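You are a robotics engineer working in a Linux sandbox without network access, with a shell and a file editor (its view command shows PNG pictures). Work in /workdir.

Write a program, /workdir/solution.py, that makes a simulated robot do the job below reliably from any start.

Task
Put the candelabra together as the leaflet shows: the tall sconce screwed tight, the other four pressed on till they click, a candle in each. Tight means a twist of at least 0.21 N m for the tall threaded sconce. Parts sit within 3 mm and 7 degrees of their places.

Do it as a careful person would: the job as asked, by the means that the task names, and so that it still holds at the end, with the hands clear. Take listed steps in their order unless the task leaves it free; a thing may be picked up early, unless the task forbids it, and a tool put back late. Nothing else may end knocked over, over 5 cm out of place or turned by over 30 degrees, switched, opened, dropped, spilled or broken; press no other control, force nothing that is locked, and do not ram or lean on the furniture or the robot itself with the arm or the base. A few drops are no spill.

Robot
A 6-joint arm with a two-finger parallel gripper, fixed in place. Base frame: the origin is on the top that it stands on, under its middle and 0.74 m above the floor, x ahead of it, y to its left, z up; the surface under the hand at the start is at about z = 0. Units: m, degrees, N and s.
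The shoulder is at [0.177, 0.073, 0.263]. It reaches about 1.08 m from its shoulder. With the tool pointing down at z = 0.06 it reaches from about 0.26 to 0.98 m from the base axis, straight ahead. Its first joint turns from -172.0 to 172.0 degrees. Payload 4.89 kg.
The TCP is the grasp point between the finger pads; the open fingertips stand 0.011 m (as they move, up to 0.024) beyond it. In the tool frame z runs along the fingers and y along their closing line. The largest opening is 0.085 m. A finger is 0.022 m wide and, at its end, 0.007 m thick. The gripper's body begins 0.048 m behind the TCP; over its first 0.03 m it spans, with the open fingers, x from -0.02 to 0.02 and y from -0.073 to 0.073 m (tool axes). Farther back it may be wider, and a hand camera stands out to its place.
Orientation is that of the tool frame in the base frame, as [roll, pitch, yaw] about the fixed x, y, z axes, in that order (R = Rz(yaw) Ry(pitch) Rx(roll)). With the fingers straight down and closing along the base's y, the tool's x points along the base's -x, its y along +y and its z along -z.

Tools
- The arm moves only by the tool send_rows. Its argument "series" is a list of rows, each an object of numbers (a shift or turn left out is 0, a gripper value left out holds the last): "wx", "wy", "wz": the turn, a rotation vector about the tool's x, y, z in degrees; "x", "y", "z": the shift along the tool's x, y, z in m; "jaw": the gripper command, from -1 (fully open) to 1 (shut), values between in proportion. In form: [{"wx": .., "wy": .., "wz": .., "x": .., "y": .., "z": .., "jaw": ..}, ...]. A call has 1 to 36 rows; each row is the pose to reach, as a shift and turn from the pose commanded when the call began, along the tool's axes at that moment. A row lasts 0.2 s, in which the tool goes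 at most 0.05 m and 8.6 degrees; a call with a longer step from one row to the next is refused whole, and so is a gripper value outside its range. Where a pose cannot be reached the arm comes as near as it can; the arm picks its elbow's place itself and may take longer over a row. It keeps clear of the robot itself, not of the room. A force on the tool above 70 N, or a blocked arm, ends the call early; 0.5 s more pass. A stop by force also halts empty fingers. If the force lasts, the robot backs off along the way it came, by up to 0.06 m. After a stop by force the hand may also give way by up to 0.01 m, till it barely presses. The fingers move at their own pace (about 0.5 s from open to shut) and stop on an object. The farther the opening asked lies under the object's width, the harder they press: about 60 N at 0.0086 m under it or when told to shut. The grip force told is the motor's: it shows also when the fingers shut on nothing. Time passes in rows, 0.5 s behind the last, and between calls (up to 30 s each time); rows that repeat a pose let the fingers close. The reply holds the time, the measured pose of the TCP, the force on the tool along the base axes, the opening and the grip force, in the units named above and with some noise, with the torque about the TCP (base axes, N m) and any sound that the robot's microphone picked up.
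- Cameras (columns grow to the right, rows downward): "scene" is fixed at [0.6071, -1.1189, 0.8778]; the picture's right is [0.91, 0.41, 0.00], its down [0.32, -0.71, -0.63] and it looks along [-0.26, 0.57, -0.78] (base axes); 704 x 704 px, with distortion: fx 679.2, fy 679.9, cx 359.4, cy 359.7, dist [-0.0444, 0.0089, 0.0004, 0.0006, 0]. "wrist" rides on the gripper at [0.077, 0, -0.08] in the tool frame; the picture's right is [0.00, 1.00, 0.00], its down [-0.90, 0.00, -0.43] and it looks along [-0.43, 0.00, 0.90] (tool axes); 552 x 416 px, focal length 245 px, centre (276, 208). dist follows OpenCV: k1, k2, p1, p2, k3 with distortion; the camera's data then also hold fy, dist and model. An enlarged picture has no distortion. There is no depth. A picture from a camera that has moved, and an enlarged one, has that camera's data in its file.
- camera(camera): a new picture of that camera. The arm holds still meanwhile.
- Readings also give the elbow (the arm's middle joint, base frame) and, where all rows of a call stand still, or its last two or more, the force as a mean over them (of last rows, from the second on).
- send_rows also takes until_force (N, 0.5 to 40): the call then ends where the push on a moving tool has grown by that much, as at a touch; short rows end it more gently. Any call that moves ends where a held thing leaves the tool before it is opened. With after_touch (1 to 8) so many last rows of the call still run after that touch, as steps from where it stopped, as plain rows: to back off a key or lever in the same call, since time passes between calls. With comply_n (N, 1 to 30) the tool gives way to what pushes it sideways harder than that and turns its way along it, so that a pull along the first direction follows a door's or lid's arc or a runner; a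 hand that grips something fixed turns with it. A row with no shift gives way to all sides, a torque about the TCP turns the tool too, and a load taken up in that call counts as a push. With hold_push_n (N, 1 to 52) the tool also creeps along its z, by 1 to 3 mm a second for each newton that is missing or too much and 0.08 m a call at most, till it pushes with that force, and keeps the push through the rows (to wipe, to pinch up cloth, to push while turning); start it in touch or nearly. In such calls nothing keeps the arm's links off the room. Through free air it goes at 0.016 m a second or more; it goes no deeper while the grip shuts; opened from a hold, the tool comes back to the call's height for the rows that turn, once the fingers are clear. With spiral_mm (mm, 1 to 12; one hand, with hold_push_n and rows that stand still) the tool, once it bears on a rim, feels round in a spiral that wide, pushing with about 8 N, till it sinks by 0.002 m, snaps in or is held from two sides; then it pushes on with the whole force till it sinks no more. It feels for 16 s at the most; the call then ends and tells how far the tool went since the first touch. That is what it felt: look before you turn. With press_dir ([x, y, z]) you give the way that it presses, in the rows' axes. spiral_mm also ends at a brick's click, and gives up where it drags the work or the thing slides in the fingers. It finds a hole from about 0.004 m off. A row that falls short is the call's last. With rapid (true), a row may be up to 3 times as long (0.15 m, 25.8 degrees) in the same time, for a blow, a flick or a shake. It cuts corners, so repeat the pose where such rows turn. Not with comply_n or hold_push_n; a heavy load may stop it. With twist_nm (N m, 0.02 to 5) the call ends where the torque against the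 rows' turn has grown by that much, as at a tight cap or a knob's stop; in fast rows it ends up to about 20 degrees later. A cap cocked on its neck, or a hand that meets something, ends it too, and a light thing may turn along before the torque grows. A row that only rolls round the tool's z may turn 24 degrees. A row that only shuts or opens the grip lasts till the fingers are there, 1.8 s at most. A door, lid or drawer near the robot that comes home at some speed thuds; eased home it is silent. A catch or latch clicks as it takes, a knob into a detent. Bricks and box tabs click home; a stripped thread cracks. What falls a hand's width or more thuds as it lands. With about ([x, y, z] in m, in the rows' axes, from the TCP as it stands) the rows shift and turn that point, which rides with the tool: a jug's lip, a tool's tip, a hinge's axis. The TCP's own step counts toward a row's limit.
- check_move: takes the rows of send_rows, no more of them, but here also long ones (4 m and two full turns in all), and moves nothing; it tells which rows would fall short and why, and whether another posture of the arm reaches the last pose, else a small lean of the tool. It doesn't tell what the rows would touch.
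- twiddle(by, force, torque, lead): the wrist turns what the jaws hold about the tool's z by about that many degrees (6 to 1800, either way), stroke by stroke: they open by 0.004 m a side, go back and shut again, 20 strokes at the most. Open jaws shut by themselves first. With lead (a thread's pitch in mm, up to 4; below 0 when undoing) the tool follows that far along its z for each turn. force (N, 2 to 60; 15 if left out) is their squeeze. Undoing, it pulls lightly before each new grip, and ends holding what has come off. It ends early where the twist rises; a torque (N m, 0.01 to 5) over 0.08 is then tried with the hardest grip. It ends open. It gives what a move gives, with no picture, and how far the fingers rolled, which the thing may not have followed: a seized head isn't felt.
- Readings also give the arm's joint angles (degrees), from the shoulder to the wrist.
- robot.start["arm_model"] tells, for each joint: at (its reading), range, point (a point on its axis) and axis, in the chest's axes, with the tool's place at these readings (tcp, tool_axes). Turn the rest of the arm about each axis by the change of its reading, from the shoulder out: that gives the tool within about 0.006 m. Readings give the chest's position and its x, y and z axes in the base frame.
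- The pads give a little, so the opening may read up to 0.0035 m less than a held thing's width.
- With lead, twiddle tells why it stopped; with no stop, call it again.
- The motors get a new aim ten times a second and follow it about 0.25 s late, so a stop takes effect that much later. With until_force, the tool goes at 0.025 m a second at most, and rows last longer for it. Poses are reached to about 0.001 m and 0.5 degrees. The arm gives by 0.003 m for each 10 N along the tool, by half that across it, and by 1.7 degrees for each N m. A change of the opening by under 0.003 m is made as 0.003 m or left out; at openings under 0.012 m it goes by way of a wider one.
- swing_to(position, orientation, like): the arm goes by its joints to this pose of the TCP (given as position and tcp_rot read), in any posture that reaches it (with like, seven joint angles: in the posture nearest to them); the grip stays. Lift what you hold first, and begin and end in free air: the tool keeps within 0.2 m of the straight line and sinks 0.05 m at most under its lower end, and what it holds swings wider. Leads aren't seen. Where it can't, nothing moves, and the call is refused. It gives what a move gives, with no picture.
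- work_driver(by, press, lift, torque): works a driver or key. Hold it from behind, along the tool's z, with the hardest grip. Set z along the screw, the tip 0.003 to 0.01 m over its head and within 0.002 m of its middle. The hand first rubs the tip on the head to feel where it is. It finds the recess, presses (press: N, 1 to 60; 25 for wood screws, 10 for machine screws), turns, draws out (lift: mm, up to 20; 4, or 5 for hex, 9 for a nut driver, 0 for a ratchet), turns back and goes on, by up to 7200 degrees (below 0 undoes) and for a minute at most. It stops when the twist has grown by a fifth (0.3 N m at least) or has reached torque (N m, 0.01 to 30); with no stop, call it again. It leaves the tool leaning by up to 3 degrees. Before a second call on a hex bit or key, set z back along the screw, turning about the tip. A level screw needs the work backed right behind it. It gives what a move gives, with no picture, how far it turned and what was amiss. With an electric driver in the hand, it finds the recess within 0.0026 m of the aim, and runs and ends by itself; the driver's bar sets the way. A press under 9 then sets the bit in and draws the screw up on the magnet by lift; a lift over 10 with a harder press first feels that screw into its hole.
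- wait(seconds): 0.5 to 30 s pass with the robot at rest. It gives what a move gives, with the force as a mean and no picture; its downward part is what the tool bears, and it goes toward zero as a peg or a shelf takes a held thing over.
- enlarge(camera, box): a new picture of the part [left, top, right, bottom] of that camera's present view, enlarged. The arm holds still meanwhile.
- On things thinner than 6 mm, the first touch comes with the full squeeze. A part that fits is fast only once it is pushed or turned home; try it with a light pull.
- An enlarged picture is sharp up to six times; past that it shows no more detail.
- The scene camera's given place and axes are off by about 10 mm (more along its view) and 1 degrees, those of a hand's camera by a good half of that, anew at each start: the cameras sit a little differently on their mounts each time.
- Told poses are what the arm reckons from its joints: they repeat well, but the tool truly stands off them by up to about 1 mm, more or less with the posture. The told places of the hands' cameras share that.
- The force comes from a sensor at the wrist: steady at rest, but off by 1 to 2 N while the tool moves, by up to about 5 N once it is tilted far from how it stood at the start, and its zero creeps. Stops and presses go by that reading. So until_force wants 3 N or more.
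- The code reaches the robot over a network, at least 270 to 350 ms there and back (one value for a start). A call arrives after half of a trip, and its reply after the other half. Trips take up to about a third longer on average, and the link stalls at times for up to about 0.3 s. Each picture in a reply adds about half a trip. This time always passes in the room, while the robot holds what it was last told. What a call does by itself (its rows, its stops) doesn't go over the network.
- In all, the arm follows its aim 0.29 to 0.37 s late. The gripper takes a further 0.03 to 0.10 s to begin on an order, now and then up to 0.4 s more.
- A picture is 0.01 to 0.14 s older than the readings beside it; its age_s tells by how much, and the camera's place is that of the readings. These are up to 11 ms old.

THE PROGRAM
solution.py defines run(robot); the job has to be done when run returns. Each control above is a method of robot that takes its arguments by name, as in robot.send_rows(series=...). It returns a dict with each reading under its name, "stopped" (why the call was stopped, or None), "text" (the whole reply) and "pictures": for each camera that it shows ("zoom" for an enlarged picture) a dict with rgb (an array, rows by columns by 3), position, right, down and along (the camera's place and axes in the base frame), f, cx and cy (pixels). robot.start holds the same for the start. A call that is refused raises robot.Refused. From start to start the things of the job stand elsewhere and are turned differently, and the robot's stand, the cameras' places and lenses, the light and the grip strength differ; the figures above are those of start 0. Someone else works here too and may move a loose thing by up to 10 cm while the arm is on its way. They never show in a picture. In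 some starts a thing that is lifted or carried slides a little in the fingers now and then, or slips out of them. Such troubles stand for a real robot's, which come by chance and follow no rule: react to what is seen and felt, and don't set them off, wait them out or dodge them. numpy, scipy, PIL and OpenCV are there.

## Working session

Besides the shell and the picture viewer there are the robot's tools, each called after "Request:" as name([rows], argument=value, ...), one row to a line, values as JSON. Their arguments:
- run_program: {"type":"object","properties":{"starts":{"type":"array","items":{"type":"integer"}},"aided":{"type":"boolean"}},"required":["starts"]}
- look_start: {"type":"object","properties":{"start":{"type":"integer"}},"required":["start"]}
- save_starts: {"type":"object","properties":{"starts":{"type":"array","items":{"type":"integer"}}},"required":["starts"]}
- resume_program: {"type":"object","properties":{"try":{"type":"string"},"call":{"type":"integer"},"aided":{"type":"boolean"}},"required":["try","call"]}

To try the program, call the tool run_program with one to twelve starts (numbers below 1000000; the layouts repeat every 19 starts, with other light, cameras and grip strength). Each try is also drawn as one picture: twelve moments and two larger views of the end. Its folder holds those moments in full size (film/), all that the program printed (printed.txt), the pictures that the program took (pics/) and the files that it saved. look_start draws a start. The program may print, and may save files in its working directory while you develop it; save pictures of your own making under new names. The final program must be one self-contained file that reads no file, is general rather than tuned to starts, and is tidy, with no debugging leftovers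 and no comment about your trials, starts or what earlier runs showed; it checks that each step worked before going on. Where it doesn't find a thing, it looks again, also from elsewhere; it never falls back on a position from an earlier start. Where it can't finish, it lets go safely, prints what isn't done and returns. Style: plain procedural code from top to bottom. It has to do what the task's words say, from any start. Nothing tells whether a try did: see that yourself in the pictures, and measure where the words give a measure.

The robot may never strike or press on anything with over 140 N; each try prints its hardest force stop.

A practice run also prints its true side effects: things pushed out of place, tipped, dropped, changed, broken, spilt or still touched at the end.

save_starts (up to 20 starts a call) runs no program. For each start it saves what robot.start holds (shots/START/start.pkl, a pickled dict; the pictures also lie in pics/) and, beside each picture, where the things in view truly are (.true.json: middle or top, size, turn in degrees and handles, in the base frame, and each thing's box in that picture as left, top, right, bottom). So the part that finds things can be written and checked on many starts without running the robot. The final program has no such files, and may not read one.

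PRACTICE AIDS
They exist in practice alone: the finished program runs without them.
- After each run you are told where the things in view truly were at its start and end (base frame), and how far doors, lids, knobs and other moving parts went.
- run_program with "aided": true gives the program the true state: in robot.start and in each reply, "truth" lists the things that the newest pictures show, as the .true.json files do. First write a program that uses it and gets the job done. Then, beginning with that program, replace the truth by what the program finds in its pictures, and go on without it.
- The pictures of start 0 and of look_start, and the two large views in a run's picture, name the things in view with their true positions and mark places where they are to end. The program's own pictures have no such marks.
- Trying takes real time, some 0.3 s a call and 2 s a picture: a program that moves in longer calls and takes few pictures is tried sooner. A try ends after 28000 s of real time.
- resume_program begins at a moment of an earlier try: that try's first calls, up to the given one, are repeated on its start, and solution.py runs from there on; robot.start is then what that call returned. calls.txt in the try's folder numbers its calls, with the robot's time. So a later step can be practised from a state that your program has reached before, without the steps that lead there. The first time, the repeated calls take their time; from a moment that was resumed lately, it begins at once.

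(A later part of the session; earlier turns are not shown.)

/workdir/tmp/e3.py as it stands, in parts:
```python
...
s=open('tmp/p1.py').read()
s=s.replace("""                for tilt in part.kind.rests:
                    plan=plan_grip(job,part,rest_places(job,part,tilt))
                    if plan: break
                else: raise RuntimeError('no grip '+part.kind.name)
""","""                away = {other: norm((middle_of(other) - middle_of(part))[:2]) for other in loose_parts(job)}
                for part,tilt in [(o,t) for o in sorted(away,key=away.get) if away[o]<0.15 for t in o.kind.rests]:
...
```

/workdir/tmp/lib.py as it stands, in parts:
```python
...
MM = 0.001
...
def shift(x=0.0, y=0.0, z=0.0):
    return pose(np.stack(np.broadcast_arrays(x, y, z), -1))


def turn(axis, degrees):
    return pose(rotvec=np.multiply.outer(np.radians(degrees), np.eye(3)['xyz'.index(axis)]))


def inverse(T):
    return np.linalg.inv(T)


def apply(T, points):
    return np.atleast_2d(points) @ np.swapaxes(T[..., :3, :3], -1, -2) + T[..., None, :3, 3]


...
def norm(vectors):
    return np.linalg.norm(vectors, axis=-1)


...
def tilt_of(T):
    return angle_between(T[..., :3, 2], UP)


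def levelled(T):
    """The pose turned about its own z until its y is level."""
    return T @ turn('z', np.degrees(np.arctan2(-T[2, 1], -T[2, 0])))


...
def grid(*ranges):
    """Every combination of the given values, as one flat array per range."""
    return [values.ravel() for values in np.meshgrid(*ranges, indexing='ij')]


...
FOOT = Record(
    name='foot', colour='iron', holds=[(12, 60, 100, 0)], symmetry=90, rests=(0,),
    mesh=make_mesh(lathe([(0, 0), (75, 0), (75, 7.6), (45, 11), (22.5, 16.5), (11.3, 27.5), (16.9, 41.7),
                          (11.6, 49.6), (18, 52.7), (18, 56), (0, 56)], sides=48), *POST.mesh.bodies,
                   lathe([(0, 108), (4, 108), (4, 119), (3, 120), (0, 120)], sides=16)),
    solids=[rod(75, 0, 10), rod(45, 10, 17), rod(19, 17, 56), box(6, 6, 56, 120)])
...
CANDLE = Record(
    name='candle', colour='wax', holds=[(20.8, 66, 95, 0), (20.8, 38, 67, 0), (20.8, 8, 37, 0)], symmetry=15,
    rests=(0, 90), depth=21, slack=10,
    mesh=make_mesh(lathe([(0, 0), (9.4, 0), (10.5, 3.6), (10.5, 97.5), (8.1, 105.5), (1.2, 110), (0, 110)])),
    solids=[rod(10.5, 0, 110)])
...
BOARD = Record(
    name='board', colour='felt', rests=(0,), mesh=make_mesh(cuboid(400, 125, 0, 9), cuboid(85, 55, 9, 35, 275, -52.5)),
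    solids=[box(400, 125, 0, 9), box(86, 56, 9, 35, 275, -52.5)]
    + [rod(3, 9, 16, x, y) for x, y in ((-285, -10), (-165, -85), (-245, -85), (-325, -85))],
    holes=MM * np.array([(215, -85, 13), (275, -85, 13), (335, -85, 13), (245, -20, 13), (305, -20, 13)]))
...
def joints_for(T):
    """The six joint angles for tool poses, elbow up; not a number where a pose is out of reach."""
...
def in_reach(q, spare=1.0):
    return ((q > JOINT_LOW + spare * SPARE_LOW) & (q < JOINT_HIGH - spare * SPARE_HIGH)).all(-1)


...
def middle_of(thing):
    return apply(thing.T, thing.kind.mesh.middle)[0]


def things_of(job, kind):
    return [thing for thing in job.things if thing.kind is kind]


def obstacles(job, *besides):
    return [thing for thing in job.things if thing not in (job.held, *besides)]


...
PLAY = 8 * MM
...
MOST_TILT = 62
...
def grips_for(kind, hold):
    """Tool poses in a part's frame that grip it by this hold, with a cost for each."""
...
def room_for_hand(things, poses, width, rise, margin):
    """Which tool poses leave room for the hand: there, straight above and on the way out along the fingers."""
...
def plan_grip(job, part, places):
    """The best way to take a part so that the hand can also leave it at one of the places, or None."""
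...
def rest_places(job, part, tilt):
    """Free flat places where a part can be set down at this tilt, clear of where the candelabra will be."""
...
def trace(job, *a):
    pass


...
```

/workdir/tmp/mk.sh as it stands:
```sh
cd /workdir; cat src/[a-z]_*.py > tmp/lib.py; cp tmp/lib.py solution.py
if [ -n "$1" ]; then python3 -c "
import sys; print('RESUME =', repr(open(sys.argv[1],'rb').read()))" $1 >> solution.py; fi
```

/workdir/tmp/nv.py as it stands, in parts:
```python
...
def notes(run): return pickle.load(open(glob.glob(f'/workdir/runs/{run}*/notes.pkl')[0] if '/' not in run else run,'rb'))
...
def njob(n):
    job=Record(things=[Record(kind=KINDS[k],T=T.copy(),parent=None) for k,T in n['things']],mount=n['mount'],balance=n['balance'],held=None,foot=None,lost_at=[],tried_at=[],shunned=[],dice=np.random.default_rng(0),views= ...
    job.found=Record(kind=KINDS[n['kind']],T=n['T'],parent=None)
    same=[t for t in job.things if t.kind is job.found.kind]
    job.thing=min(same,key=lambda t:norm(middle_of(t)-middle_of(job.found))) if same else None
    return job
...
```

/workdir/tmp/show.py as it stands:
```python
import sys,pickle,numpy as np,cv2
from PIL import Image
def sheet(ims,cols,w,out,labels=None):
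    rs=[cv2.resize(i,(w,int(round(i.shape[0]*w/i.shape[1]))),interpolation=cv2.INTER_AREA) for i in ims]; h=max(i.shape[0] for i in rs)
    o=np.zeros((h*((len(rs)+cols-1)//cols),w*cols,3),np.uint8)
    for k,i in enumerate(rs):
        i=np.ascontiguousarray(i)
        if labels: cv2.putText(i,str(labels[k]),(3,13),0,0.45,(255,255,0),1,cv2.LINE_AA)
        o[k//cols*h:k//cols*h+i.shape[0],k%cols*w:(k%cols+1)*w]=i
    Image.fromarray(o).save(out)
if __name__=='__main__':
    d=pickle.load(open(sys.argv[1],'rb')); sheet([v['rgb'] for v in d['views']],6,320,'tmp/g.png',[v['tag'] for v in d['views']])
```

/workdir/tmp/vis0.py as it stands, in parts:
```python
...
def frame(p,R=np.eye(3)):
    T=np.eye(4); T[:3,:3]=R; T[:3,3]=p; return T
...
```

```bash
cd /workdir && cat tmp/nv.py tmp/p0.py tmp/p6.py tmp/ed.py tmp/sm.py; grep -n "^#" runs/042_start66/trace.txt | tail -22 | cut -c1-220; tail -15 runs/042_start66/printed.txt
```

```text
from dev import *
import lib
def notes(run): return pickle.load(open(glob.glob(f'/workdir/runs/{run}*/notes.pkl')[0] if '/' not in run else run,'rb'))
KINDS={k.name:k for k in (*PARTS,BOARD,LEAFLET,STAND)}
def nview(v):
    rgb=cv2.imdecode(v['png'],-1)
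    return Record(rgb=rgb,told=v['told'],hand=Record(kind=hand_kind(v['width']),T=v['tool']),f=v['f'],centre=v['centre'],smooth=cv2.GaussianBlur(rgb.astype(np.float32),(0,0),0.9))
def njob(n):
    job=Record(things=[Record(kind=KINDS[k],T=T.copy(),parent=None) for k,T in n['things']],mount=n['mount'],balance=n['balance'],held=None,foot=None,lost_at=[],tried_at=[],shunned=[],dice=np.random.default_rng(0),views=[nview(v) for v in n['views']])
    job.found=Record(kind=KINDS[n['kind']],T=n['T'],parent=None)
    same=[t for t in job.things if t.kind is job.found.kind]
    job.thing=min(same,key=lambda t:norm(middle_of(t)-middle_of(job.found))) if same else None
    return job
if __name__=='__main__':
    N=notes(sys.argv[1]); ims=[]; labs=[]
    for a in sys.argv[4:]:
        k,_,sel=a.partition(':'); n=N[int(k)]; job=njob(n)
        for i,v in enumerate(job.views):
            if sel and str(i) not in sel: continue
            others=[t for t in job.things if t is not job.thing]
            im=draw(job,v,[t for t in others if t.kind is not STAND] if n['tag'] in('survey','foot') else [],1,blockers=None)
            for u in outline(v,v.told@job.mount,job.found.kind.mesh,job.found.T,others)[1]: cv2.circle(im,(int(u[0]*16),int(u[1]*16)),12,(255,0,255),-1,cv2.LINE_AA,4)
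            ims.append(im); labs.append('%s.%d %s'%(k,i,n['tag']))
    sheet(ims,int(sys.argv[2]),int(sys.argv[3]),'tmp/g.png',labs)
from dev import *
def why(job,part,P,w):
    q=joints_for(P)
    if not in_reach(q): return 'reach '+str(np.degrees(q).round())
    pts,extra=hand_points(w); out=[]
    for t in obstacles(job,part):
        g=(distance_to([t],apply(P,pts))-extra); g0=(distance_to([],apply(P,pts))-extra)
        if g.min()<0.003 and g.min()<g0.min(): out.append('%s %.1f@%s'%(t.kind.name,g.min()/MM,(pts[g.argmin()]/MM).round()))
    if g0.min()<0.003: out.append('table %.1f'%(g0.min()/MM))
    L=link_points(q); g=distance_to(obstacles(job,part),L,0.12)-LINK_RADII
    if g.min()<0.005: out.append('link%d %.1f'%(g.argmin(),g.min()/MM))
    g=norm(apply(P,BODY_POINTS[::5])[:,None]-L[None,:16]).min()-0.06
    if g<0.005: out.append('self %.1f'%(g/MM))
    return ' '.join(out)+' q'+str(np.degrees(q).round())
def setup(s):
    job=loadcal(s); job.things=[t for t in job.things if t.kind is not LEAFLET]
    job.table_room,L=pickle.load(open(f'tmp/chart{s}.pkl','rb')); add_thing(job,LEAFLET,L); job.foot=first(job,FOOT)
    job.reading=dict(position=[0.5,-0.3,0.3],tcp_rot=[180,0,180],width=0.03); return job
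if __name__=='__main__':
  for s in (0,12,15,18):
    job=setup(s); p=first(job,LONG_ARM); g=grips_for(p.kind,p.kind.holds[0]); print(s,middle_of(p),yaw_of(p.T))
    for k in np.flatnonzero((g.lean==0)&g.central)[:1]:
        for spin in (0,180):
            for back in (0,0.075): print('  ',spin,back,why(job,p,p.T@turn('z',spin)@g.T[k]@shift(z=-back),0.032))
  for s in (13,15,17):
    job=setup(s); p=first(job,TALL_SCONCE); g=grips_for(p.kind,p.kind.holds[0]); print(s,middle_of(p)*1000,yaw_of(p.T),'board',apply(inverse(first(job,BOARD).T),middle_of(p))*1000)
    for k in range(1,len(g.T),6):
        for spin in (0,180):
            P=levelled(p.T)@turn('z',spin)@g.T[k]
            if tilt_of(P)>118: print('  ',g.lean[k],spin,round(180-tilt_of(P)),why(job,p,P,0.036))
from dev import *
import lib
def at(job,T):
    job.reading=dict(position=T[:3,3],tcp_rot=Rotation.from_matrix(T[:3,:3]).as_euler('xyz',degrees=True),width=job.reading['width'],time_s=0)
    if job.held: job.held.T=T@job.grasp
def route(job,T,tag):
    if find_route(job,tool_pose(job),T,job.reading['width'],held_points(job)) is None: LOG.append('NOROUTE '+tag)
    at(job,T)
def take(job,part,plan):
    part.T=plan.frame; job.reading["width"]=plan.width+plan.play
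    route(job,part.T@plan.grip@shift(z=-APPROACH),'pre'); at(job,part.T@plan.grip); job.held,job.grasp,job.held_width=part,inverse(plan.grip),plan.width; job.reading['width']=plan.width
    start=tool_pose(job)
    hs=np.array([0.075, 0.05, 0.03, 0.012]); gap = clearance(obstacles(job), shift(z=hs) @ start, job.held_width, held_points(job))
    height=hs[np.argmax(np.minimum(gap,2*MM))]
    if gap.max()<2*MM: LOG.append('NOLIFT%.0f'%(gap.max()/MM))
    if height<0.07: LOG.append('lift%.0f'%(height/MM))
    at(job,shift(z=height)@start)
    return "t%.0f l%.0f w%.0f+%.0f"%(180-tilt_of(start),180-tilt_of(plan.grip),plan.width/MM,plan.play/MM)
def drop(job,T):
    at(job,T@inverse(job.grasp)); job.held=None; job.reading['width']+=PLAY; at(job,tool_pose(job)@shift(z=-APPROACH))

import copy,signal
def _to(*a): raise RuntimeError("timeout")
signal.signal(signal.SIGALRM,_to)
def fetch(job,seat,part0=None):
    for k in range(10):
        part=part0 or min([p for p in loose_parts(job) if p.kind is seat.kind],key=lambda p:norm(middle_of(p)-job.foot.T[:3,3]))
        plan=plan_grip(job,part,seat_places(seat))
        if plan: break
        away = {other: norm((middle_of(other) - middle_of(part))[:2]) for other in loose_parts(job)}
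        for part,tilt in [(o,t) for o in sorted(away,key=away.get) if away[o]<0.15 for t in o.kind.rests]:
            plan=plan_grip(job,part,rest_places(job,part,tilt))
            if plan: break
        else: raise RuntimeError('no grip')
        d=take(job,part,plan)
        for tilt2 in part.kind.rests:
            place=best_place(job,part,rest_places(job,part,tilt2),inverse(job.grasp),job.held_width)
            if place is not None: break
        LOG.append('%s>%d'%(part.kind.name[:4],tilt2))
        route(job,shift(z=0.03)@place@inverse(job.grasp),'aside'); drop(job,place)
    else: raise RuntimeError('loop')
    d=take(job,part,plan)
    place=best_place(job,part,seat_places(seat),inverse(job.grasp),job.held_width)
    route(job,shift(z=seat.kind.depth*MM+HOVER)@place@inverse(job.grasp),'hover '+part.kind.name); drop(job,place); part.parent=seat.on.part; seat.part=part
rng=np.random.default_rng(int(sys.argv[1]))
for s in map(int,sys.argv[2:]):
    job=loadcal(s); LOG=[]
    job.things=[t for t in job.things if t.kind is not LEAFLET]
    job.table_room,L=pickle.load(open(f'tmp/chart{s}.pkl','rb')); add_thing(job,LEAFLET,L)
    job.foot=first(job,FOOT); job.reading=dict(width=0.085); at(job,shift(0.5,-0.3,0.4)@turn('y',180)); seats=plan_seats(); seats[0].part=job.foot
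    job.foot.T=foot_place(job)[0]
    for seat in seats[1:]:
        part=min([p for p in loose_parts(job) if p.kind is seat.kind],key=lambda p:norm(middle_of(p)-job.foot.T[:3,3]))
        saved=[(t,t.T.copy(),t.parent) for t in job.things]; T0=part.T.copy(); tool=tool_pose(job)
        for tries in range(200):
            spot=T0[:3,3]+rng.uniform()*(seat_pose(seat)-T0)[:3,3]+rng.normal(0,0.05,3); spot[2]=0; spot[2]=top_under(job,spot)
            tilt=rng.choice(part.kind.rests) if part.kind is not CANDLE else 90
            T=pose(spot)@rest_poses(part.kind,tilt,rng.uniform(0,360))
            if distance_to(obstacles(job,part),apply(shift(z=0.001)@T,part.kind.mesh.corners[::3])).min()>0: break
        part.T=T; LOG=[]; t0=time.time(); signal.alarm(400)
        try:
            if part.kind is CANDLE or rng.uniform()<0.3: fetch(job,seat,part); res='ok'
            else: res='ok'; LOG.append('skipped')
        except (RuntimeError,ValueError,TypeError) as e: res='FAIL '+str(e)[:30]
        signal.alarm(0); F=inverse(job.foot.T); B=inverse(first(job,BOARD).T)
        print(s,seat.kind.name,tilt,res,'%.0fs'%(time.time()-t0),LOG,'foot',(apply(F,spot)[0,:2]/MM).round(),'board',(apply(B,spot)[0,:2]/MM).round(),flush=True)
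        if res!='ok': pickle.dump(([(t.kind.name,T_ if t is not part else T,t is part,bool(p)) for t,T_,p in saved],s,seats.index(seat)),open('tmp/fail_%s_%d_%d.pkl'%(sys.argv[1],s,seats.index(seat)),'wb'))
        for t,T_,p in saved: t.T,t.parent=T_,p
        job.held=None; at(job,tool)
        part.T=seat_pose(seat); part.parent=seat.on.part; seat.part=part; at(job,drawn_in(pose(job.foot.T[:3,3]*[1,1,0]+[0,0,0.35])@turn('y',180)))
def edit(p,*pairs):
    p='/workdir/src/'+p; s=open(p).read()
    for a,b in pairs:
        assert s.count(a)==1,(p,a,s.count(a))
        s=s.replace(a,b)
    open(p,'w').write(s)
def between(p,a,b,new):
    p='/workdir/src/'+p; s=open(p).read(); i=s.index(a); j=s.index(b,i) if b else len(s)
    open(p,'w').write(s[:i]+new+s[j:])
"""compact summary of a run's notes: only the unusual ones"""
import sys,re
for run in sys.argv[1:]:
    print('==',run)
    prev=None
    for l in open(f'/workdir/runs/{run}/trace.txt'):
        l=l.rstrip()
        if l.startswith('##'): print(l[3:].split(', cpu')[0].replace('checkpoint','CP').replace('after call','@'),end=' | '); continue
        if l.startswith('#'):
            m=re.match(r'# (\d+) \[(\d+)\] (\d+)s (\w+) (.*?) at \[(.*?)\] tilt ([\d.]+) yaw (\S+) m([\d.]+) s([\d.]+) (.*)',l)
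            tag,kind,tilt,match,rest=m[4],m[5],float(m[7]),float(m[9]),m[11]
            e=re.search(r'err \[(.*?)\] ttilt (\d+)',rest)
            bad=False
            if e and tag not in('rested',):
                err=[float(x) for x in e[1].split()]; bad=max(abs(err[0]),abs(err[1]))>1.9 or abs(err[2])>2.4 or abs(tilt-float(e[2]))>2.5
            if tag in('locate','second','grasp','foot') and match<0.56: bad=True
            if tag=='lower':
                v=[float(x) for x in re.search(r'\[(.*?)\]',rest)[1].split()]; bad=v[0]>1.5 or v[1]>(7 if kind.startswith('tall') else 3) or v[2]>1.5
            if tag=='seated':
                v=[float(x) for x in re.search(r'\[(.*?)\]',rest)[1].split()]; bad=v[0]>1.8 or abs(v[1])>1.5 or v[2]>2
            if tag=='place' or tag=='locate' and (tilt>3 or kind==prev): bad=True
            if tag=='locate': prev=kind if kind not in ('candle','drip sconce') else None
            if bad: print('\n  ',l[2:190],end='')
        elif re.search(r'thud|crack|left the|blocked|above 70|clatter|knock',l): print('\n  !!',l[:230],end='')
    print()
568:# 132 [570] 1485s rested candle at [ 661.8 -791.1   10.6] tilt 90.1 yaw 138.7 m0.00 s0.00 0.4 err [-0.2 -0.1 -0.4] ttilt 90 tyaw -38.0
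583:# 133 [589] 1535s foot foot at [ 500.1 -499.1   61. ] tilt 0.0 yaw 74.6 m0.89 s0.30 [-3.  -4.  -3.9] err [ 0.1 -0.1  1. ] ttilt 0 tyaw -105.0
588:# 134 [596] 1552s locate candle at [ 661.6 -791.    11.5] tilt 90.0 yaw 111.7 m0.82 s1.00 2 err [-0.4  0.   0.5] ttilt 90 tyaw -38.0
589:# 135 [596] 1552s rested candle at [ 661.7 -791.    10.5] tilt 90.0 yaw 111.8 m0.00 s0.00 0.9 err [-0.3 -0.  -0.5] ttilt 90 tyaw -38.0
604:# 136 [615] 1600s foot foot at [ 500.1 -499.3   60.9] tilt 0.0 yaw 74.6 m0.86 s0.31 [-3.  -4.  -3.9] err [ 0.1 -0.3  0.9] ttilt 0 tyaw -105.0
610:# 137 [623] 1624s locate candle at [ 662.1 -790.6   11.9] tilt 89.4 yaw -62.3 m0.85 s1.00 2 err [0.1 0.4 0.9] ttilt 90 tyaw -38.0
611:# 138 [623] 1624s rested candle at [ 662.  -790.8   11.1] tilt 89.4 yaw -62.3 m0.00 s0.00 0.8 err [0.  0.2 0.1] ttilt 90 tyaw -38.0
626:# 139 [642] 1675s foot foot at [ 500.  -499.3   61. ] tilt 0.0 yaw 74.6 m0.89 s0.32 [-3.  -4.  -3.9] err [-0.  -0.3  1. ] ttilt 0 tyaw -105.0
631:# 140 [649] 1692s locate candle at [ 662.1 -790.6   11.6] tilt 89.6 yaw -147.4 m0.83 s1.00 2 err [0.1 0.4 0.6] ttilt 90 tyaw -38.0
632:# 141 [649] 1692s rested candle at [ 662.1 -790.8   10.9] tilt 89.6 yaw -147.4 m0.00 s0.00 0.7 err [ 0.1  0.2 -0.1] ttilt 90 tyaw -38.0
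647:# 142 [668] 1744s foot foot at [ 500.  -499.2   60.8] tilt 0.0 yaw 74.7 m0.88 s0.31 [-3.  -4.  -3.9] err [ 0.  -0.2  0.8] ttilt 0 tyaw -105.0
653:# 143 [676] 1764s locate candle at [ 661.9 -790.6   11.3] tilt 90.0 yaw 142.5 m0.83 s1.00 2 err [-0.1  0.4  0.3] ttilt 90 tyaw -38.0
654:# 144 [676] 1764s rested candle at [ 662.1 -790.7   10.5] tilt 90.0 yaw 142.4 m0.00 s0.00 0.7 err [ 0.1  0.3 -0.5] ttilt 90 tyaw -38.0
669:# 145 [695] 1813s foot foot at [ 500.1 -499.5   61. ] tilt 0.0 yaw 74.6 m0.87 s0.31 [-3.  -4.  -3.9] err [ 0.1 -0.5  1. ] ttilt 0 tyaw -105.0
674:# 146 [702] 1833s locate candle at [ 661.6 -791.    11.2] tilt 90.1 yaw 140.0 m0.84 s1.00 2 err [-0.4  0.   0.2] ttilt 90 tyaw -38.0
675:# 147 [702] 1833s rested candle at [ 661.8 -791.    10.6] tilt 90.1 yaw 140.0 m0.00 s0.00 0.7 err [-0.2  0.  -0.4] ttilt 90 tyaw -38.0
690:# 148 [721] 1884s foot foot at [ 500.  -499.3   60.8] tilt 0.0 yaw 74.7 m0.89 s0.32 [-3.  -4.  -3.9] err [-0.  -0.3  0.8] ttilt 0 tyaw -105.0
695:# 149 [728] 1905s locate candle at [ 662.  -790.6   11.7] tilt 89.9 yaw 145.6 m0.82 s1.00 2 err [0.  0.4 0.7] ttilt 90 tyaw -38.0
696:# 150 [728] 1905s rested candle at [ 662.2 -790.8   10.6] tilt 89.9 yaw 145.5 m0.00 s0.00 1.1 err [ 0.2  0.2 -0.4] ttilt 90 tyaw -38.0
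711:# 151 [747] 1956s foot foot at [ 499.9 -499.    60.8] tilt 0.0 yaw 74.7 m0.83 s0.34 [-3.  -4.  -3.9] err [-0.1 -0.   0.8] ttilt 0 tyaw -105.0
715:# 152 [753] 1978s locate candle at [ 661.5 -790.9   11. ] tilt 90.0 yaw 144.5 m0.83 s1.00 2 err [-0.5  0.1 -0. ] ttilt 90 tyaw -38.0
716:# 153 [753] 1978s rested candle at [ 661.6 -790.9   10.5] tilt 90.0 yaw 144.5 m0.00 s0.00 0.4 err [-0.4  0.1 -0.5] ttilt 90 tyaw -38.0
Trying again: the candle slipped out of the fingers.
Trying again: the candle slipped out of the fingers.
Trying again: the candle slipped out of the fingers.
Trying again: the candle cannot be gripped where it lies.
Trying again: the candle cannot be gripped where it lies.
Trying again: the candle cannot be gripped where it lies.
Trying again: the candle cannot be gripped where it lies.
Trying again: the candle cannot be gripped where it lies.
Trying again: the candle cannot be gripped where it lies.
Trying again: the candle cannot be gripped where it lies.
Trying again: the candle cannot be gripped where it lies.
Giving up: too many mishaps.
Not fitted: candle.
time 1988 calls 754 cpu 182 None
```

```bash
cd /workdir && grep -h " grasp " runs/041_*/trace.txt runs/037_*/trace.txt runs/031_*/trace.txt | python3 -c "
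import sys,re,collections,numpy as np
d=collections.defaultdict(list)
for l in sys.stdin:
    m=re.search(r'grasp (.*?) at .* m([\d.]+) s([\d.]+) ([\d.]+) ([\d.]+) \[(.*?)\]',l)
    if m: d[m[1]].append((float(m[4]),float(m[5]),np.linalg.norm([float(x) for x in m[6].split()])))
for k,v in d.items():
    v=np.array(v); print(k,len(v),'held',np.percentile(v[:,0],[0,5,25,50,100]).round(2),'slid',np.percentile(v[:,1],[0,5,50,100]).round(2),'move',np.sort(v[:,2])[-8:].round(1))
"; grep -h "slipped\|shifted" runs/0[23]*/printed.txt runs/041*/printed.txt | sort | uniq -c
```

```text
long arm 16 held [0.59 0.63 0.67 0.75 0.81] slid [0.64 0.64 0.75 0.81] move [0.4 0.4 0.5 0.5 0.6 0.6 0.7 1.1]
bead 16 held [0.63 0.64 0.66 0.68 0.69] slid [0.63 0.65 0.68 0.7 ] move [0.4 0.4 0.5 0.5 0.6 0.6 0.8 0.8]
short arm 16 held [0.6  0.6  0.64 0.7  0.78] slid [0.6  0.6  0.72 0.79] move [1.  1.1 1.2 1.2 1.3 1.3 1.4 1.4]
tall sconce 16 held [0.73 0.74 0.75 0.76 0.84] slid [0.75 0.76 0.78 0.85] move [1.  1.  1.  1.1 1.2 1.2 1.3 1.4]
drip sconce 64 held [0.72 0.76 0.78 0.8  0.85] slid [0.72 0.76 0.8  0.85] move [1.  1.  1.1 1.2 1.2 1.3 1.4 1.7]
candle 80 held [0.56 0.69 0.75 0.79 0.89] slid [0.58 0.69 0.83 0.93] move [1.3 1.4 1.5 1.5 1.6 1.8 3.1 3.5]
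      1 Trying again: the bead slipped out of the fingers.
      2 Trying again: the candle slipped out of the fingers.
     11 Trying again: the drip sconce slipped out of the fingers.
      2 Trying again: the long arm slipped out of the fingers.
      2 Trying again: the short arm slipped out of the fingers.
      4 Trying again: the tall sconce slipped out of the fingers.
```

```bash
cd /workdir && cat > tmp/q1.py <<'EOF'
from nv import *
from p0 import why
N=notes('042_start66'); job=njob(N[153]); job.table_room=[n for n in N if n['tag']=='survey'][0]['table']
job.foot=things_of(job,FOOT)[0]; part=job.thing
job.reading=dict(position=[0.5,-0.5,0.3],tcp_rot=[180,0,180],width=0.03)
print(middle_of(part),part.T[:3,2])
for hold in CANDLE.holds:
    g=grips_for(CANDLE,hold); frames=levelled(part.T)@turn('z',np.arange(0,360,15))
    spins,ids=grid(range(len(frames)),range(len(g.T))); poses=frames[spins]@g.T[ids]
    q=joints_for(poses); tilt=180-tilt_of(poses); ok=in_reach(q)&(tilt<MOST_TILT)
    room=room_for_hand(obstacles(job,part),poses[ok],g.width+PLAY,0.03,1*MM)
    lean=180-tilt_of(g.T[ids])
    print(hold,ok.sum(),room.sum(),np.unique(lean[ok].round()),np.unique(lean[ok][room].round()))
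for tilt in (0,90):
    pl=rest_places(job,part,tilt); print(tilt,len(pl.poses))
    t0=time.time(); p=plan_grip(job,part,pl); print(p and (tilt_of(p.frame@p.grip),tilt_of(p.grip)),time.time()-t0)
EOF
sh tmp/mk.sh; cd tmp && python3 q1.py; cat dev.py | head -40
```

```text
[ 0.66 -0.79  0.01] [-0.61 -0.79  0.  ]
(20.8, 66, 95, 0) 690 0 [ 60.  68.  75.  82.  90.  97.  98. 105. 112. 120. 128. 135.] []
(20.8, 38, 67, 0) 760 0 [ 52.  60.  68.  75.  82.  90.  97.  98. 105. 112. 120. 128. 135.] []
(20.8, 8, 37, 0) 880 0 [ 52.  60.  68.  75.  82.  90.  97.  98. 105. 112. 120. 128. 135. 142.] []
0 8928
None 0.4313230514526367
90 4230
None 7.437589168548584
import sys,time,pickle,glob,json; sys.path.insert(0,'/workdir/tmp')
from lib import *
from show import sheet
np.set_printoptions(suppress=True,precision=2,linewidth=220)
KIND={'iron candelabra foot':FOOT,'long cross arm':LONG_ARM,'short cross arm':SHORT_ARM,'short red candle':CANDLE,'oak spacer bead':BEAD,'drip sconce':DRIP_SCONCE,'tall threaded sconce':TALL_SCONCE,'blue felt board':BOARD,'candelabra leaflet':LEAFLET}
def as_view(v):
    return Record(tag=v['tag'],c=v.get('c'),rgb=v['rgb'],told=v['told'],hand=Record(kind=hand_kind(v['width']),T=v['tool']),f=v['f'],centre=v['centre'],smooth=cv2.GaussianBlur(v['rgb'].astype(np.float32),(0,0),0.9))
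def load(s):
    f=sorted(glob.glob(f'/workdir/runs/0[12][019]_start{s}/data.pkl'))[-1]; d=pickle.load(open(f,'rb'))
    views=[as_view(v) for v in d['views']]
    ts=[]
    for grp in (d['truth'],d['tw'],d['tsc']):
        for t in (grp['things'] if isinstance(grp,dict) else grp):
            if not any(u['name']==t['name'] and norm(np.subtract(u['centre'],t['centre']))<0.005 for u in ts): ts.append(t)
    things=[Record(kind=STAND,T=pose())]
    for t in ts:
        k=KIND[t['name']]; R=turn('z',t['yaw'])
        if k is TALL_SCONCE: R=R@turn('y',90)
        T=pose(t['centre'])@R@pose(-k.mesh.middle)
        if k is CANDLE: T[2,3]=0.013
        if k is BOARD: T[2,3]=0
        things.append(Record(kind=k,T=T,truth=t))
    if not any(t.kind is BOARD for t in things): things.append(Record(kind=BOARD,T=d['B'],truth=None))
    L={9:(0.013,-0.56,90),11:(-0.081,-0.49,92),14:(0.017,-0.489,88),13:(-0.005,-0.434,87),5:(-0.085,-0.483,92),6:(0.037,-0.507,95),15:(0.425,0.399,47)}
    if not any(t.kind is LEAFLET for t in things):
        if s in L: things.append(Record(kind=LEAFLET,T=shift(*L[s][:2])@turn('z',L[s][2]),truth=None))
        else: pass
    for t in things: t.parent=None
    return Record(things=things,mount=pose(),balance=1.0,held=None,foot=None,lost_at=[],tried_at=[],shunned=[],dice=np.random.default_rng(0),views=views,scene=d['scene'])
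def draw(job,view,things,scale=1,mount=None,blockers=None):
    im=cv2.resize(view.rgb,None,fx=scale,fy=scale,interpolation=cv2.INTER_CUBIC)
    for t in things:
        _,uv,_,_=outline(view,view.told@(job.mount if mount is None else mount),t.kind.mesh,t.T,[o for o in things if o is not t] if blockers is None else blockers)
        for u in (uv+0.5)*scale-0.5: cv2.circle(im,(int(u[0]*16),int(u[1]*16)),12,(0,255,0),-1,cv2.LINE_AA,4)
    return im
def first(job,kind): return [t for t in job.things if t.kind is kind][0]
def yaw_of(T): return np.degrees(np.arctan2(T[1,0],T[0,0]))

def loadcal(s):
    job=load(s); job.mount,first(job,FOOT).T=pickle.load(open('/workdir/tmp/mounts.pkl','rb'))[s]; first(job,TALL_SCONCE).T=pickle.load(open('/workdir/tmp/tall.pkl','rb'))[s]; return job
```

```bash
cd /workdir/tmp && cat >> q1.py <<'EOF'
for t in job.things:
    if norm((middle_of(t)-middle_of(part))[:2])<0.3: print(t.kind.name,middle_of(t)/MM,tilt_of(t.T))
print(apply(inverse(things_of(job,BOARD)[0].T),middle_of(part)))
for k in np.flatnonzero(ok)[::60]:
    print(round(tilt[k]),round(lean[k]),[why(job,part,shift(z=u)@poses[k]@shift(z=-b),0.029)[:60] for u,b in ((0,0),(0,0.075),(0.03,0))])
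EOF
python3 q1.py
```

```text
[ 0.66 -0.79  0.01] [-0.61 -0.79  0.  ]
(20.8, 66, 95, 0) 690 0 [ 60.  68.  75.  82.  90.  97.  98. 105. 112. 120. 128. 135.] []
(20.8, 38, 67, 0) 760 0 [ 52.  60.  68.  75.  82.  90.  97.  98. 105. 112. 120. 128. 135.] []
(20.8, 8, 37, 0) 880 0 [ 52.  60.  68.  75.  82.  90.  97.  98. 105. 112. 120. 128. 135. 142.] []
0 8928
None 0.3946259021759033
90 4230
None 7.52195405960083
drip sconce [ 471.31 -604.74   82.94] 0.06379295686223901
drip sconce [ 573.03 -519.68  124.97] 0.06066294280637812
candle [ 572.04 -519.    175.47] 0.06066294280637823
candle [ 471.24 -604.81  133.44] 0.0637929568622389
candle [ 661.65 -790.94   10.55] 89.97799401828577
[[-0.24 -0.37  0.01]]Traceback (most recent call last):
  File "/workdir/tmp/q1.py", line 21, in <module>
    print(round(tilt[k]),round(lean[k]),[why(job,part,shift(z=u)@poses[k]@shift(z=-b),0.029)[:60] for u,b in ((0,0),(0,0.075),(0.03,0))])
                ~~~~^^^
TypeError: 'int' object is not subscriptable
```

```bash
cd /workdir/tmp && sed -i 's/^for tilt in (0,90):/for tl in ():/' q1.py && python3 q1.py
```

```text
[ 0.66 -0.79  0.01] [-0.61 -0.79  0.  ]
(20.8, 66, 95, 0) 690 0 [ 60.  68.  75.  82.  90.  97.  98. 105. 112. 120. 128. 135.] []
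(20.8, 38, 67, 0) 760 0 [ 52.  60.  68.  75.  82.  90.  97.  98. 105. 112. 120. 128. 135.] []
(20.8, 8, 37, 0) 880 0 [ 52.  60.  68.  75.  82.  90.  97.  98. 105. 112. 120. 128. 135. 142.] []
drip sconce [ 471.31 -604.74   82.94] 0.06379295686223901
drip sconce [ 573.03 -519.68  124.97] 0.06066294280637812
candle [ 572.04 -519.    175.47] 0.06066294280637823
candle [ 471.24 -604.81  133.44] 0.0637929568622389
candle [ 661.65 -790.94   10.55] 89.97799401828577
[[-0.24 -0.37  0.01]]
33 120 ['table -11.0 link10 -65.7 q[-52.  88.  16. 126. 115.  74.]', 'link14 -16.0 q[-50.  75.  33. 129. 116.  76.]', 'link11 -40.1 q[-52.  85.  18. 125. 115.  74.]']
52 135 ['table -11.7 link12 -61.7 q[-49.  89.  26. 154. 128.  77.]', 'link14 -66.9 q[-46.  77.  44. 158. 130.  80.]', 'link13 -42.0 q[-49.  85.  30. 153. 128.  77.]']
37 68 ['table -8.1 q[-68.  83.  24. 122.  56.  58.]', ' q[-71.  73.  37. 122.  55.  55.]', ' q[-68.  81.  25. 120.  56.  58.]']
37 112 ['table -18.8 link11 -65.3 q[-54.  79.  40. 154. 103.  75.]', 'link20 -65.5 q[-53.  67.  56. 157. 104.  76.]', 'link14 -52.4 q[-54.  76.  42. 152. 103.  75.]']
60 135 ['table -21.9 link12 -64.8 q[-50.  89.  33. 174. 125.  79.]', 'link15 -75.3 q[-47.  78.  52. 181. 128.  81.]', 'link13 -62.9 q[-50.  85.  36. 174. 125.  79.]']
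47 75 ['table -10.7 link22 -52.8 q[-67.  78.  47. 159.  56.  65.]', 'link23 -21.8 q[-70.  67.  62. 161.  54.  62.]', 'link22 -52.8 q[-67.  75.  48. 157.  56.  65.]']
49 68 ['table -9.1 link22 -32.1 q[-68.  79.  43. 151.  48.  61.]', 'link22 -0.2 q[-72.  68.  58. 152.  47.  57.]', 'link22 -32.1 q[-68.  76.  45. 150.  48.  61.]']
60 82 ['table -26.7 link21 -58.5 q[-68.  83.  48. 185.  57.  72.]', 'link25 -11.6 q[-71.  72.  68. 192.  54.  70.]', 'link22 -58.4 q[-68.  79.  51. 184.  57.  72.]']
21 105 ['table -13.1 link10 -37.2 q[ -55.   84.   19.  122.  100. -10', ' q[ -55.   73.   34.  125.  100. -107.]', 'link11 -17.4 q[ -55.   82.   20.  121.  100. -108.]']
30 90 ['table -11.3 link19 -36.0 q[ -61.   76.   41.  145.   78. -11', 'link19 0.6 q[ -62.   65.   55.  147.   78. -112.]', 'link19 -25.1 q[ -61.   74.   42.  143.   78. -111.]']
33 75 ['table -5.9 link22 -22.4 q[ -65.   78.   36.  134.   63. -117', ' q[ -67.   67.   48.  135.   62. -119.]', 'link22 -9.0 q[ -65.   75.   37.  132.   63. -117.]']
45 90 ['table -10.2 link20 -62.7 q[ -63.   76.   52.  170.   72. -10', 'link24 -35.0 q[ -65.   64.   68.  174.   71. -110.]', 'link20 -62.8 q[ -63.   73.   53.  168.   72. -109.]']
52 60 ['table -13.0 q[ -71.   84.   31.  137.   41. -126.]', ' q[ -75.   74.   46.  137.   40. -132.]', ' q[ -71.   81.   34.  136.   41. -126.]']
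52 60 ['table -15.5 q[ -71.   86.   29.  135.   41. -127.]', ' q[ -75.   75.   44.  135.   40. -132.]', ' q[ -71.   82.   31.  134.   41. -127.]']
60 82 ['table -23.7 link23 -59.9 q[ -68.   82.   51.  186.   57. -10', 'link26 -13.6 q[ -71.   71.   70.  193.   55. -110.]', 'link21 -56.6 q[ -68.   78.   53.  185.   57. -107.]']
```

```bash
cd /workdir && cat > tmp/q2.py <<'EOF'
import re,glob,collections,numpy as np
out=collections.defaultdict(list)
for f in sorted(glob.glob('runs/04[12]*/trace.txt')+glob.glob('runs/037*/trace.txt')):
    cur=None
    for l in open(f):
        if l.startswith('#') or l.startswith('!'): continue
        w=float(re.search(r' w([\d.]+) g',l)[1])
        if 'jaw' in l or 'twid' in l:
            if cur and len(cur)>1: out[round(cur[0]/2)*2].append((min(cur)-cur[0],max(cur)-cur[0],f[5:16],cur[0]))
            cur=[w] if 'jaw1.00' in l and w>4 else None
        elif cur and w>4: cur.append(w)
for k in sorted(out):
    v=out[k]; print(k,len(v),sorted([(round(a,1),n,w) for a,b,n,w in v])[:4],sorted([round(b,1) for a,b,n,w in v])[-3:])
EOF
python3 tmp/q2.py; cat runs/041_start44/printed.txt | head -20; grep -n "##" runs/042_start68/trace.txt | tail -5; grep -n " grasp " runs/042_start68/trace.txt runs/042_start58/trace.txt | tail -22 | cut -c1-200
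```

```text
12 19 [(0.0, '037_start20', 12.1), (0.0, '037_start21', 12.1), (0.0, '037_start37', 11.8), (0.0, '037_start43', 12.0)] [0.0, 0.0, 0.0]
16 1 [(0.0, '042_start58', 16.3)] [0.0]
18 1 [(0.0, '042_start63', 17.9)] [0.0]
20 174 [(0.0, '037_start20', 20.9), (0.0, '037_start20', 20.9), (0.0, '037_start20', 20.9), (0.0, '037_start20', 20.9)] [0.0, 0.0, 0.0]
24 72 [(-1.2, '042_start69', 24.1), (0.0, '037_start20', 24.0), (0.0, '037_start20', 24.0), (0.0, '037_start21', 24.2)] [0.0, 0.0, 0.0]
26 48 [(-0.3, '037_start37', 26.6), (0.0, '037_start20', 26.8), (0.0, '037_start20', 26.8), (0.0, '037_start21', 26.9)] [0.0, 0.0, 0.0]
28 179 [(-2.4, '041_start31', 28.1), (-0.9, '041_start55', 27.6), (-0.8, '037_start22', 27.4), (-0.8, '037_start37', 27.4)] [0.0, 0.0, 0.0]
36 10 [(0.0, '037_start37', 36.6), (0.0, '037_start43', 36.8), (0.0, '037_start50', 36.7), (0.0, '041_start41', 36.8)] [0.0, 0.0, 0.0]
38 18 [(-0.8, '041_start31', 37.5), (-0.8, '042_start57', 37.6), (0.0, '037_start20', 37.6), (0.0, '037_start21', 37.1)] [0.0, 0.0, 0.0]
42 3 [(0.0, '041_start49', 42.0), (0.0, '041_start51', 42.1), (0.0, '041_start53', 41.8)] [0.0, 0.0, 0.0]
The candelabra is put together.
time 1287 calls 500 cpu 65 None
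297:## checkpoint 8 after call 296, 836 s, cpu 52
326:## checkpoint 9 after call 322, 896 s, cpu 54
340:## DROP candle at [ 289.5 -443.3  183.3]
364:## DROP candle at [ 291.2 -492.   173.3]
387:## DROP candle at [ 290.5 -492.    95.9]
runs/042_start68/trace.txt:393:# 90 [398] 1071s grasp candle at [ 290.  -539.6  215.1] tilt 0.2 yaw 135.5 m0.58 s0.63 0.58 0.54 [0.1 0.2 0.9] err [-0.   0.4 32.1] ttilt 0 tyaw 83.0
runs/042_start68/trace.txt:461:# 100 [458] 1174s grasp candle at [ 335.4 -578.1  364. ] tilt 0.3 yaw 140.1 m0.52 s0.62 0.52 0.60 [-0.3 -0.5 -0.1] err [-1.6  0.9 33. ] ttilt 2 tyaw 89.0
runs/042_start68/trace.txt:466:# 101 [464] 1187s grasp candle at [ 209.4 -713.7  363.8] tilt 0.0 yaw 119.8 m0.60 s0.61 0.60 0.54 [ 0.  -0.   0.1] err [-0.6  1.3 33.8] ttilt 1 tyaw 69.0
runs/042_start68/trace.txt:473:# 102 [472] 1204s grasp candle at [ 170.1 -613.   364.2] tilt 0.2 yaw 119.8 m0.56 s0.60 0.56 0.58 [0.1 0.1 0.4] err [-0.9  1.  33.2] ttilt 1 tyaw 69.0
runs/042_start68/trace.txt:481:# 103 [481] 1222s grasp candle at [ 197.9 -701.7  363.4] tilt 0.6 yaw -160.5 m0.55 s0.60 0.55 0.54 [-0.   0.2 -1.1] err [-0.1 -0.7 33.4] ttilt 1 tyaw 149.0
runs/042_start68/trace.txt:489:# 104 [490] 1241s grasp candle at [ 203.2 -480.7  362.3] tilt 0.2 yaw 179.8 m0.55 s0.62 0.55 0.54 [-0.   0.1 -0.6] err [ 0.2  0.3 32.3] ttilt 0 tyaw 129.0
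runs/042_start68/trace.txt:495:# 105 [497] 1256s grasp candle at [ 507.  -261.2  363.2] tilt 0.2 yaw -140.1 m0.53 s0.62 0.53 0.45 [-0.1 -0.2 -0. ] err [-0.  -0.2 33.2] ttilt 0 tyaw 169.0
runs/042_start58/trace.txt:60:# 10 [80] 216s grasp long arm at [ 500.5 -499.8  188.6] tilt 0.1 yaw 74.5 m0.72 s0.67 0.72 0.72 [-0.1  0.  -0.3] err [ 0.5  0.2 -0.4] ttilt 0 tyaw -105.0
runs/042_start58/trace.txt:86:# 18 [103] 271s grasp bead at [ 500.8 -499.6  195.7] tilt 0.2 yaw -30.3 m0.66 s0.98 0.66 0.67 [ 0.1 -0.2 -0.6] err [ 0.8  0.4 -0.3] ttilt 0 tyaw 115.0
runs/042_start58/trace.txt:112:# 26 [126] 329s grasp short arm at [ 500.9 -500.   189.6] tilt 0.1 yaw 165.1 m0.70 s0.81 0.70 0.74 [0.3 0.1 1.2] err [ 0.9 -0.   0.6] ttilt 0 tyaw -15.0
runs/042_start58/trace.txt:152:# 37 [163] 424s grasp tall sconce at [ 500.9 -500.2  201.5] tilt 0.3 yaw 104.7 m0.74 s0.99 0.74 0.77 [ 0.2 -0.6  0.7] err [-0.1 -0.2  0.5] ttilt 0 tyaw 48.0
runs/042_start58/trace.txt:193:# 46 [204] 636s grasp drip sconce at [ 427.  -480.4  188.8] tilt 0.1 yaw -149.8 m0.81 s0.85 0.81 0.81 [ 0.3 -0.4 -3.1] err [-0.  -0.4  0.8] ttilt 0 tyaw 136.0
runs/042_start58/trace.txt:223:# 54 [231] 703s grasp drip sconce at [ 573.  -518.4  192. ] tilt 0.5 yaw 45.1 m0.77 s0.88 0.77 0.77 [-0.5 -0.1  0.1] err [-0.   0.6  0. ] ttilt 1 tyaw -50.0
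runs/042_start58/trace.txt:254:# 62 [259] 769s grasp drip sconce at [ 529.1 -393.5  150.2] tilt 0.3 yaw -60.0 m0.79 s0.83 0.79 0.80 [0.3 0.3 0.2] err [ 0.1 -0.5  0.2] ttilt 0 tyaw 19.0
runs/042_start58/trace.txt:301:# 73 [303] 876s grasp drip sconce at [ 473.4 -606.   150.1] tilt 0.2 yaw -29.8 m0.75 s0.86 0.75 0.75 [-0.   0.   0.6] err [0.4 0.  0.1] ttilt 0 tyaw 41.0
runs/042_start58/trace.txt:338:# 81 [336] 950s grasp candle at [ 472.6 -605.5  213.8] tilt 0.5 yaw -179.5 m0.53 s0.60 0.53 0.52 [-0.1  0.6  0.5] err [ 0.6 -0.5 34.8] ttilt 1 tyaw 90.0
runs/042_start58/trace.txt:448:# 99 [467] 1291s grasp candle at [ 492.8 -593.4  210.5] tilt 7.9 yaw -83.0 m0.80 s0.97 0.64 0.80 [-0.2  1.2 -2.9] err [-0.2 -0.4 -0.5] ttilt 7 tyaw 179.0
runs/042_start58/trace.txt:535:# 119 [559] 1501s grasp candle at [ 351.6 -518.2  378.3] tilt 5.0 yaw 180.0 m0.89 s0.99 0.61 0.89 [-0.5  0.1 -4. ] err [-1.4 -0.2 -0.7] ttilt 4 tyaw 9.0
runs/042_start58/trace.txt:587:# 128 [617] 1647s grasp candle at [ 565.6 -574.9  363.7] tilt 1.5 yaw -139.6 m0.86 s0.87 0.58 0.86 [-1.5 -1.   0.2] err [-0.4  0.1 -0.3] ttilt 2 tyaw -176.0
runs/042_start58/trace.txt:620:# 134 [656] 1747s grasp candle at [ 478.6 -637.6  361. ] tilt 3.9 yaw 20.4 m0.75 s0.97 0.47 0.75 [-2.3 -0.8 -2.2] err [-0.4  0.4 -2. ] ttilt 5 tyaw 155.0
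runs/042_start58/trace.txt:650:# 140 [691] 1840s grasp candle at [ 551.6 -616.   217. ] tilt 8.4 yaw 60.6 m0.74 s0.99 0.30 0.74 [0.5 0.9 2.4] err [-0.4 -1.   2. ] ttilt 8 tyaw 16.0
runs/042_start58/trace.txt:723:# 152 [754] 1951s grasp candle at [ 498.7 -651.3  360.5] tilt 5.6 yaw 39.8 m0.43 s0.90 0.26 0.43 [-2.6 -0.7 -4.3] err [-5.3 -2.3 -2.5] ttilt 16 tyaw -6.0
```

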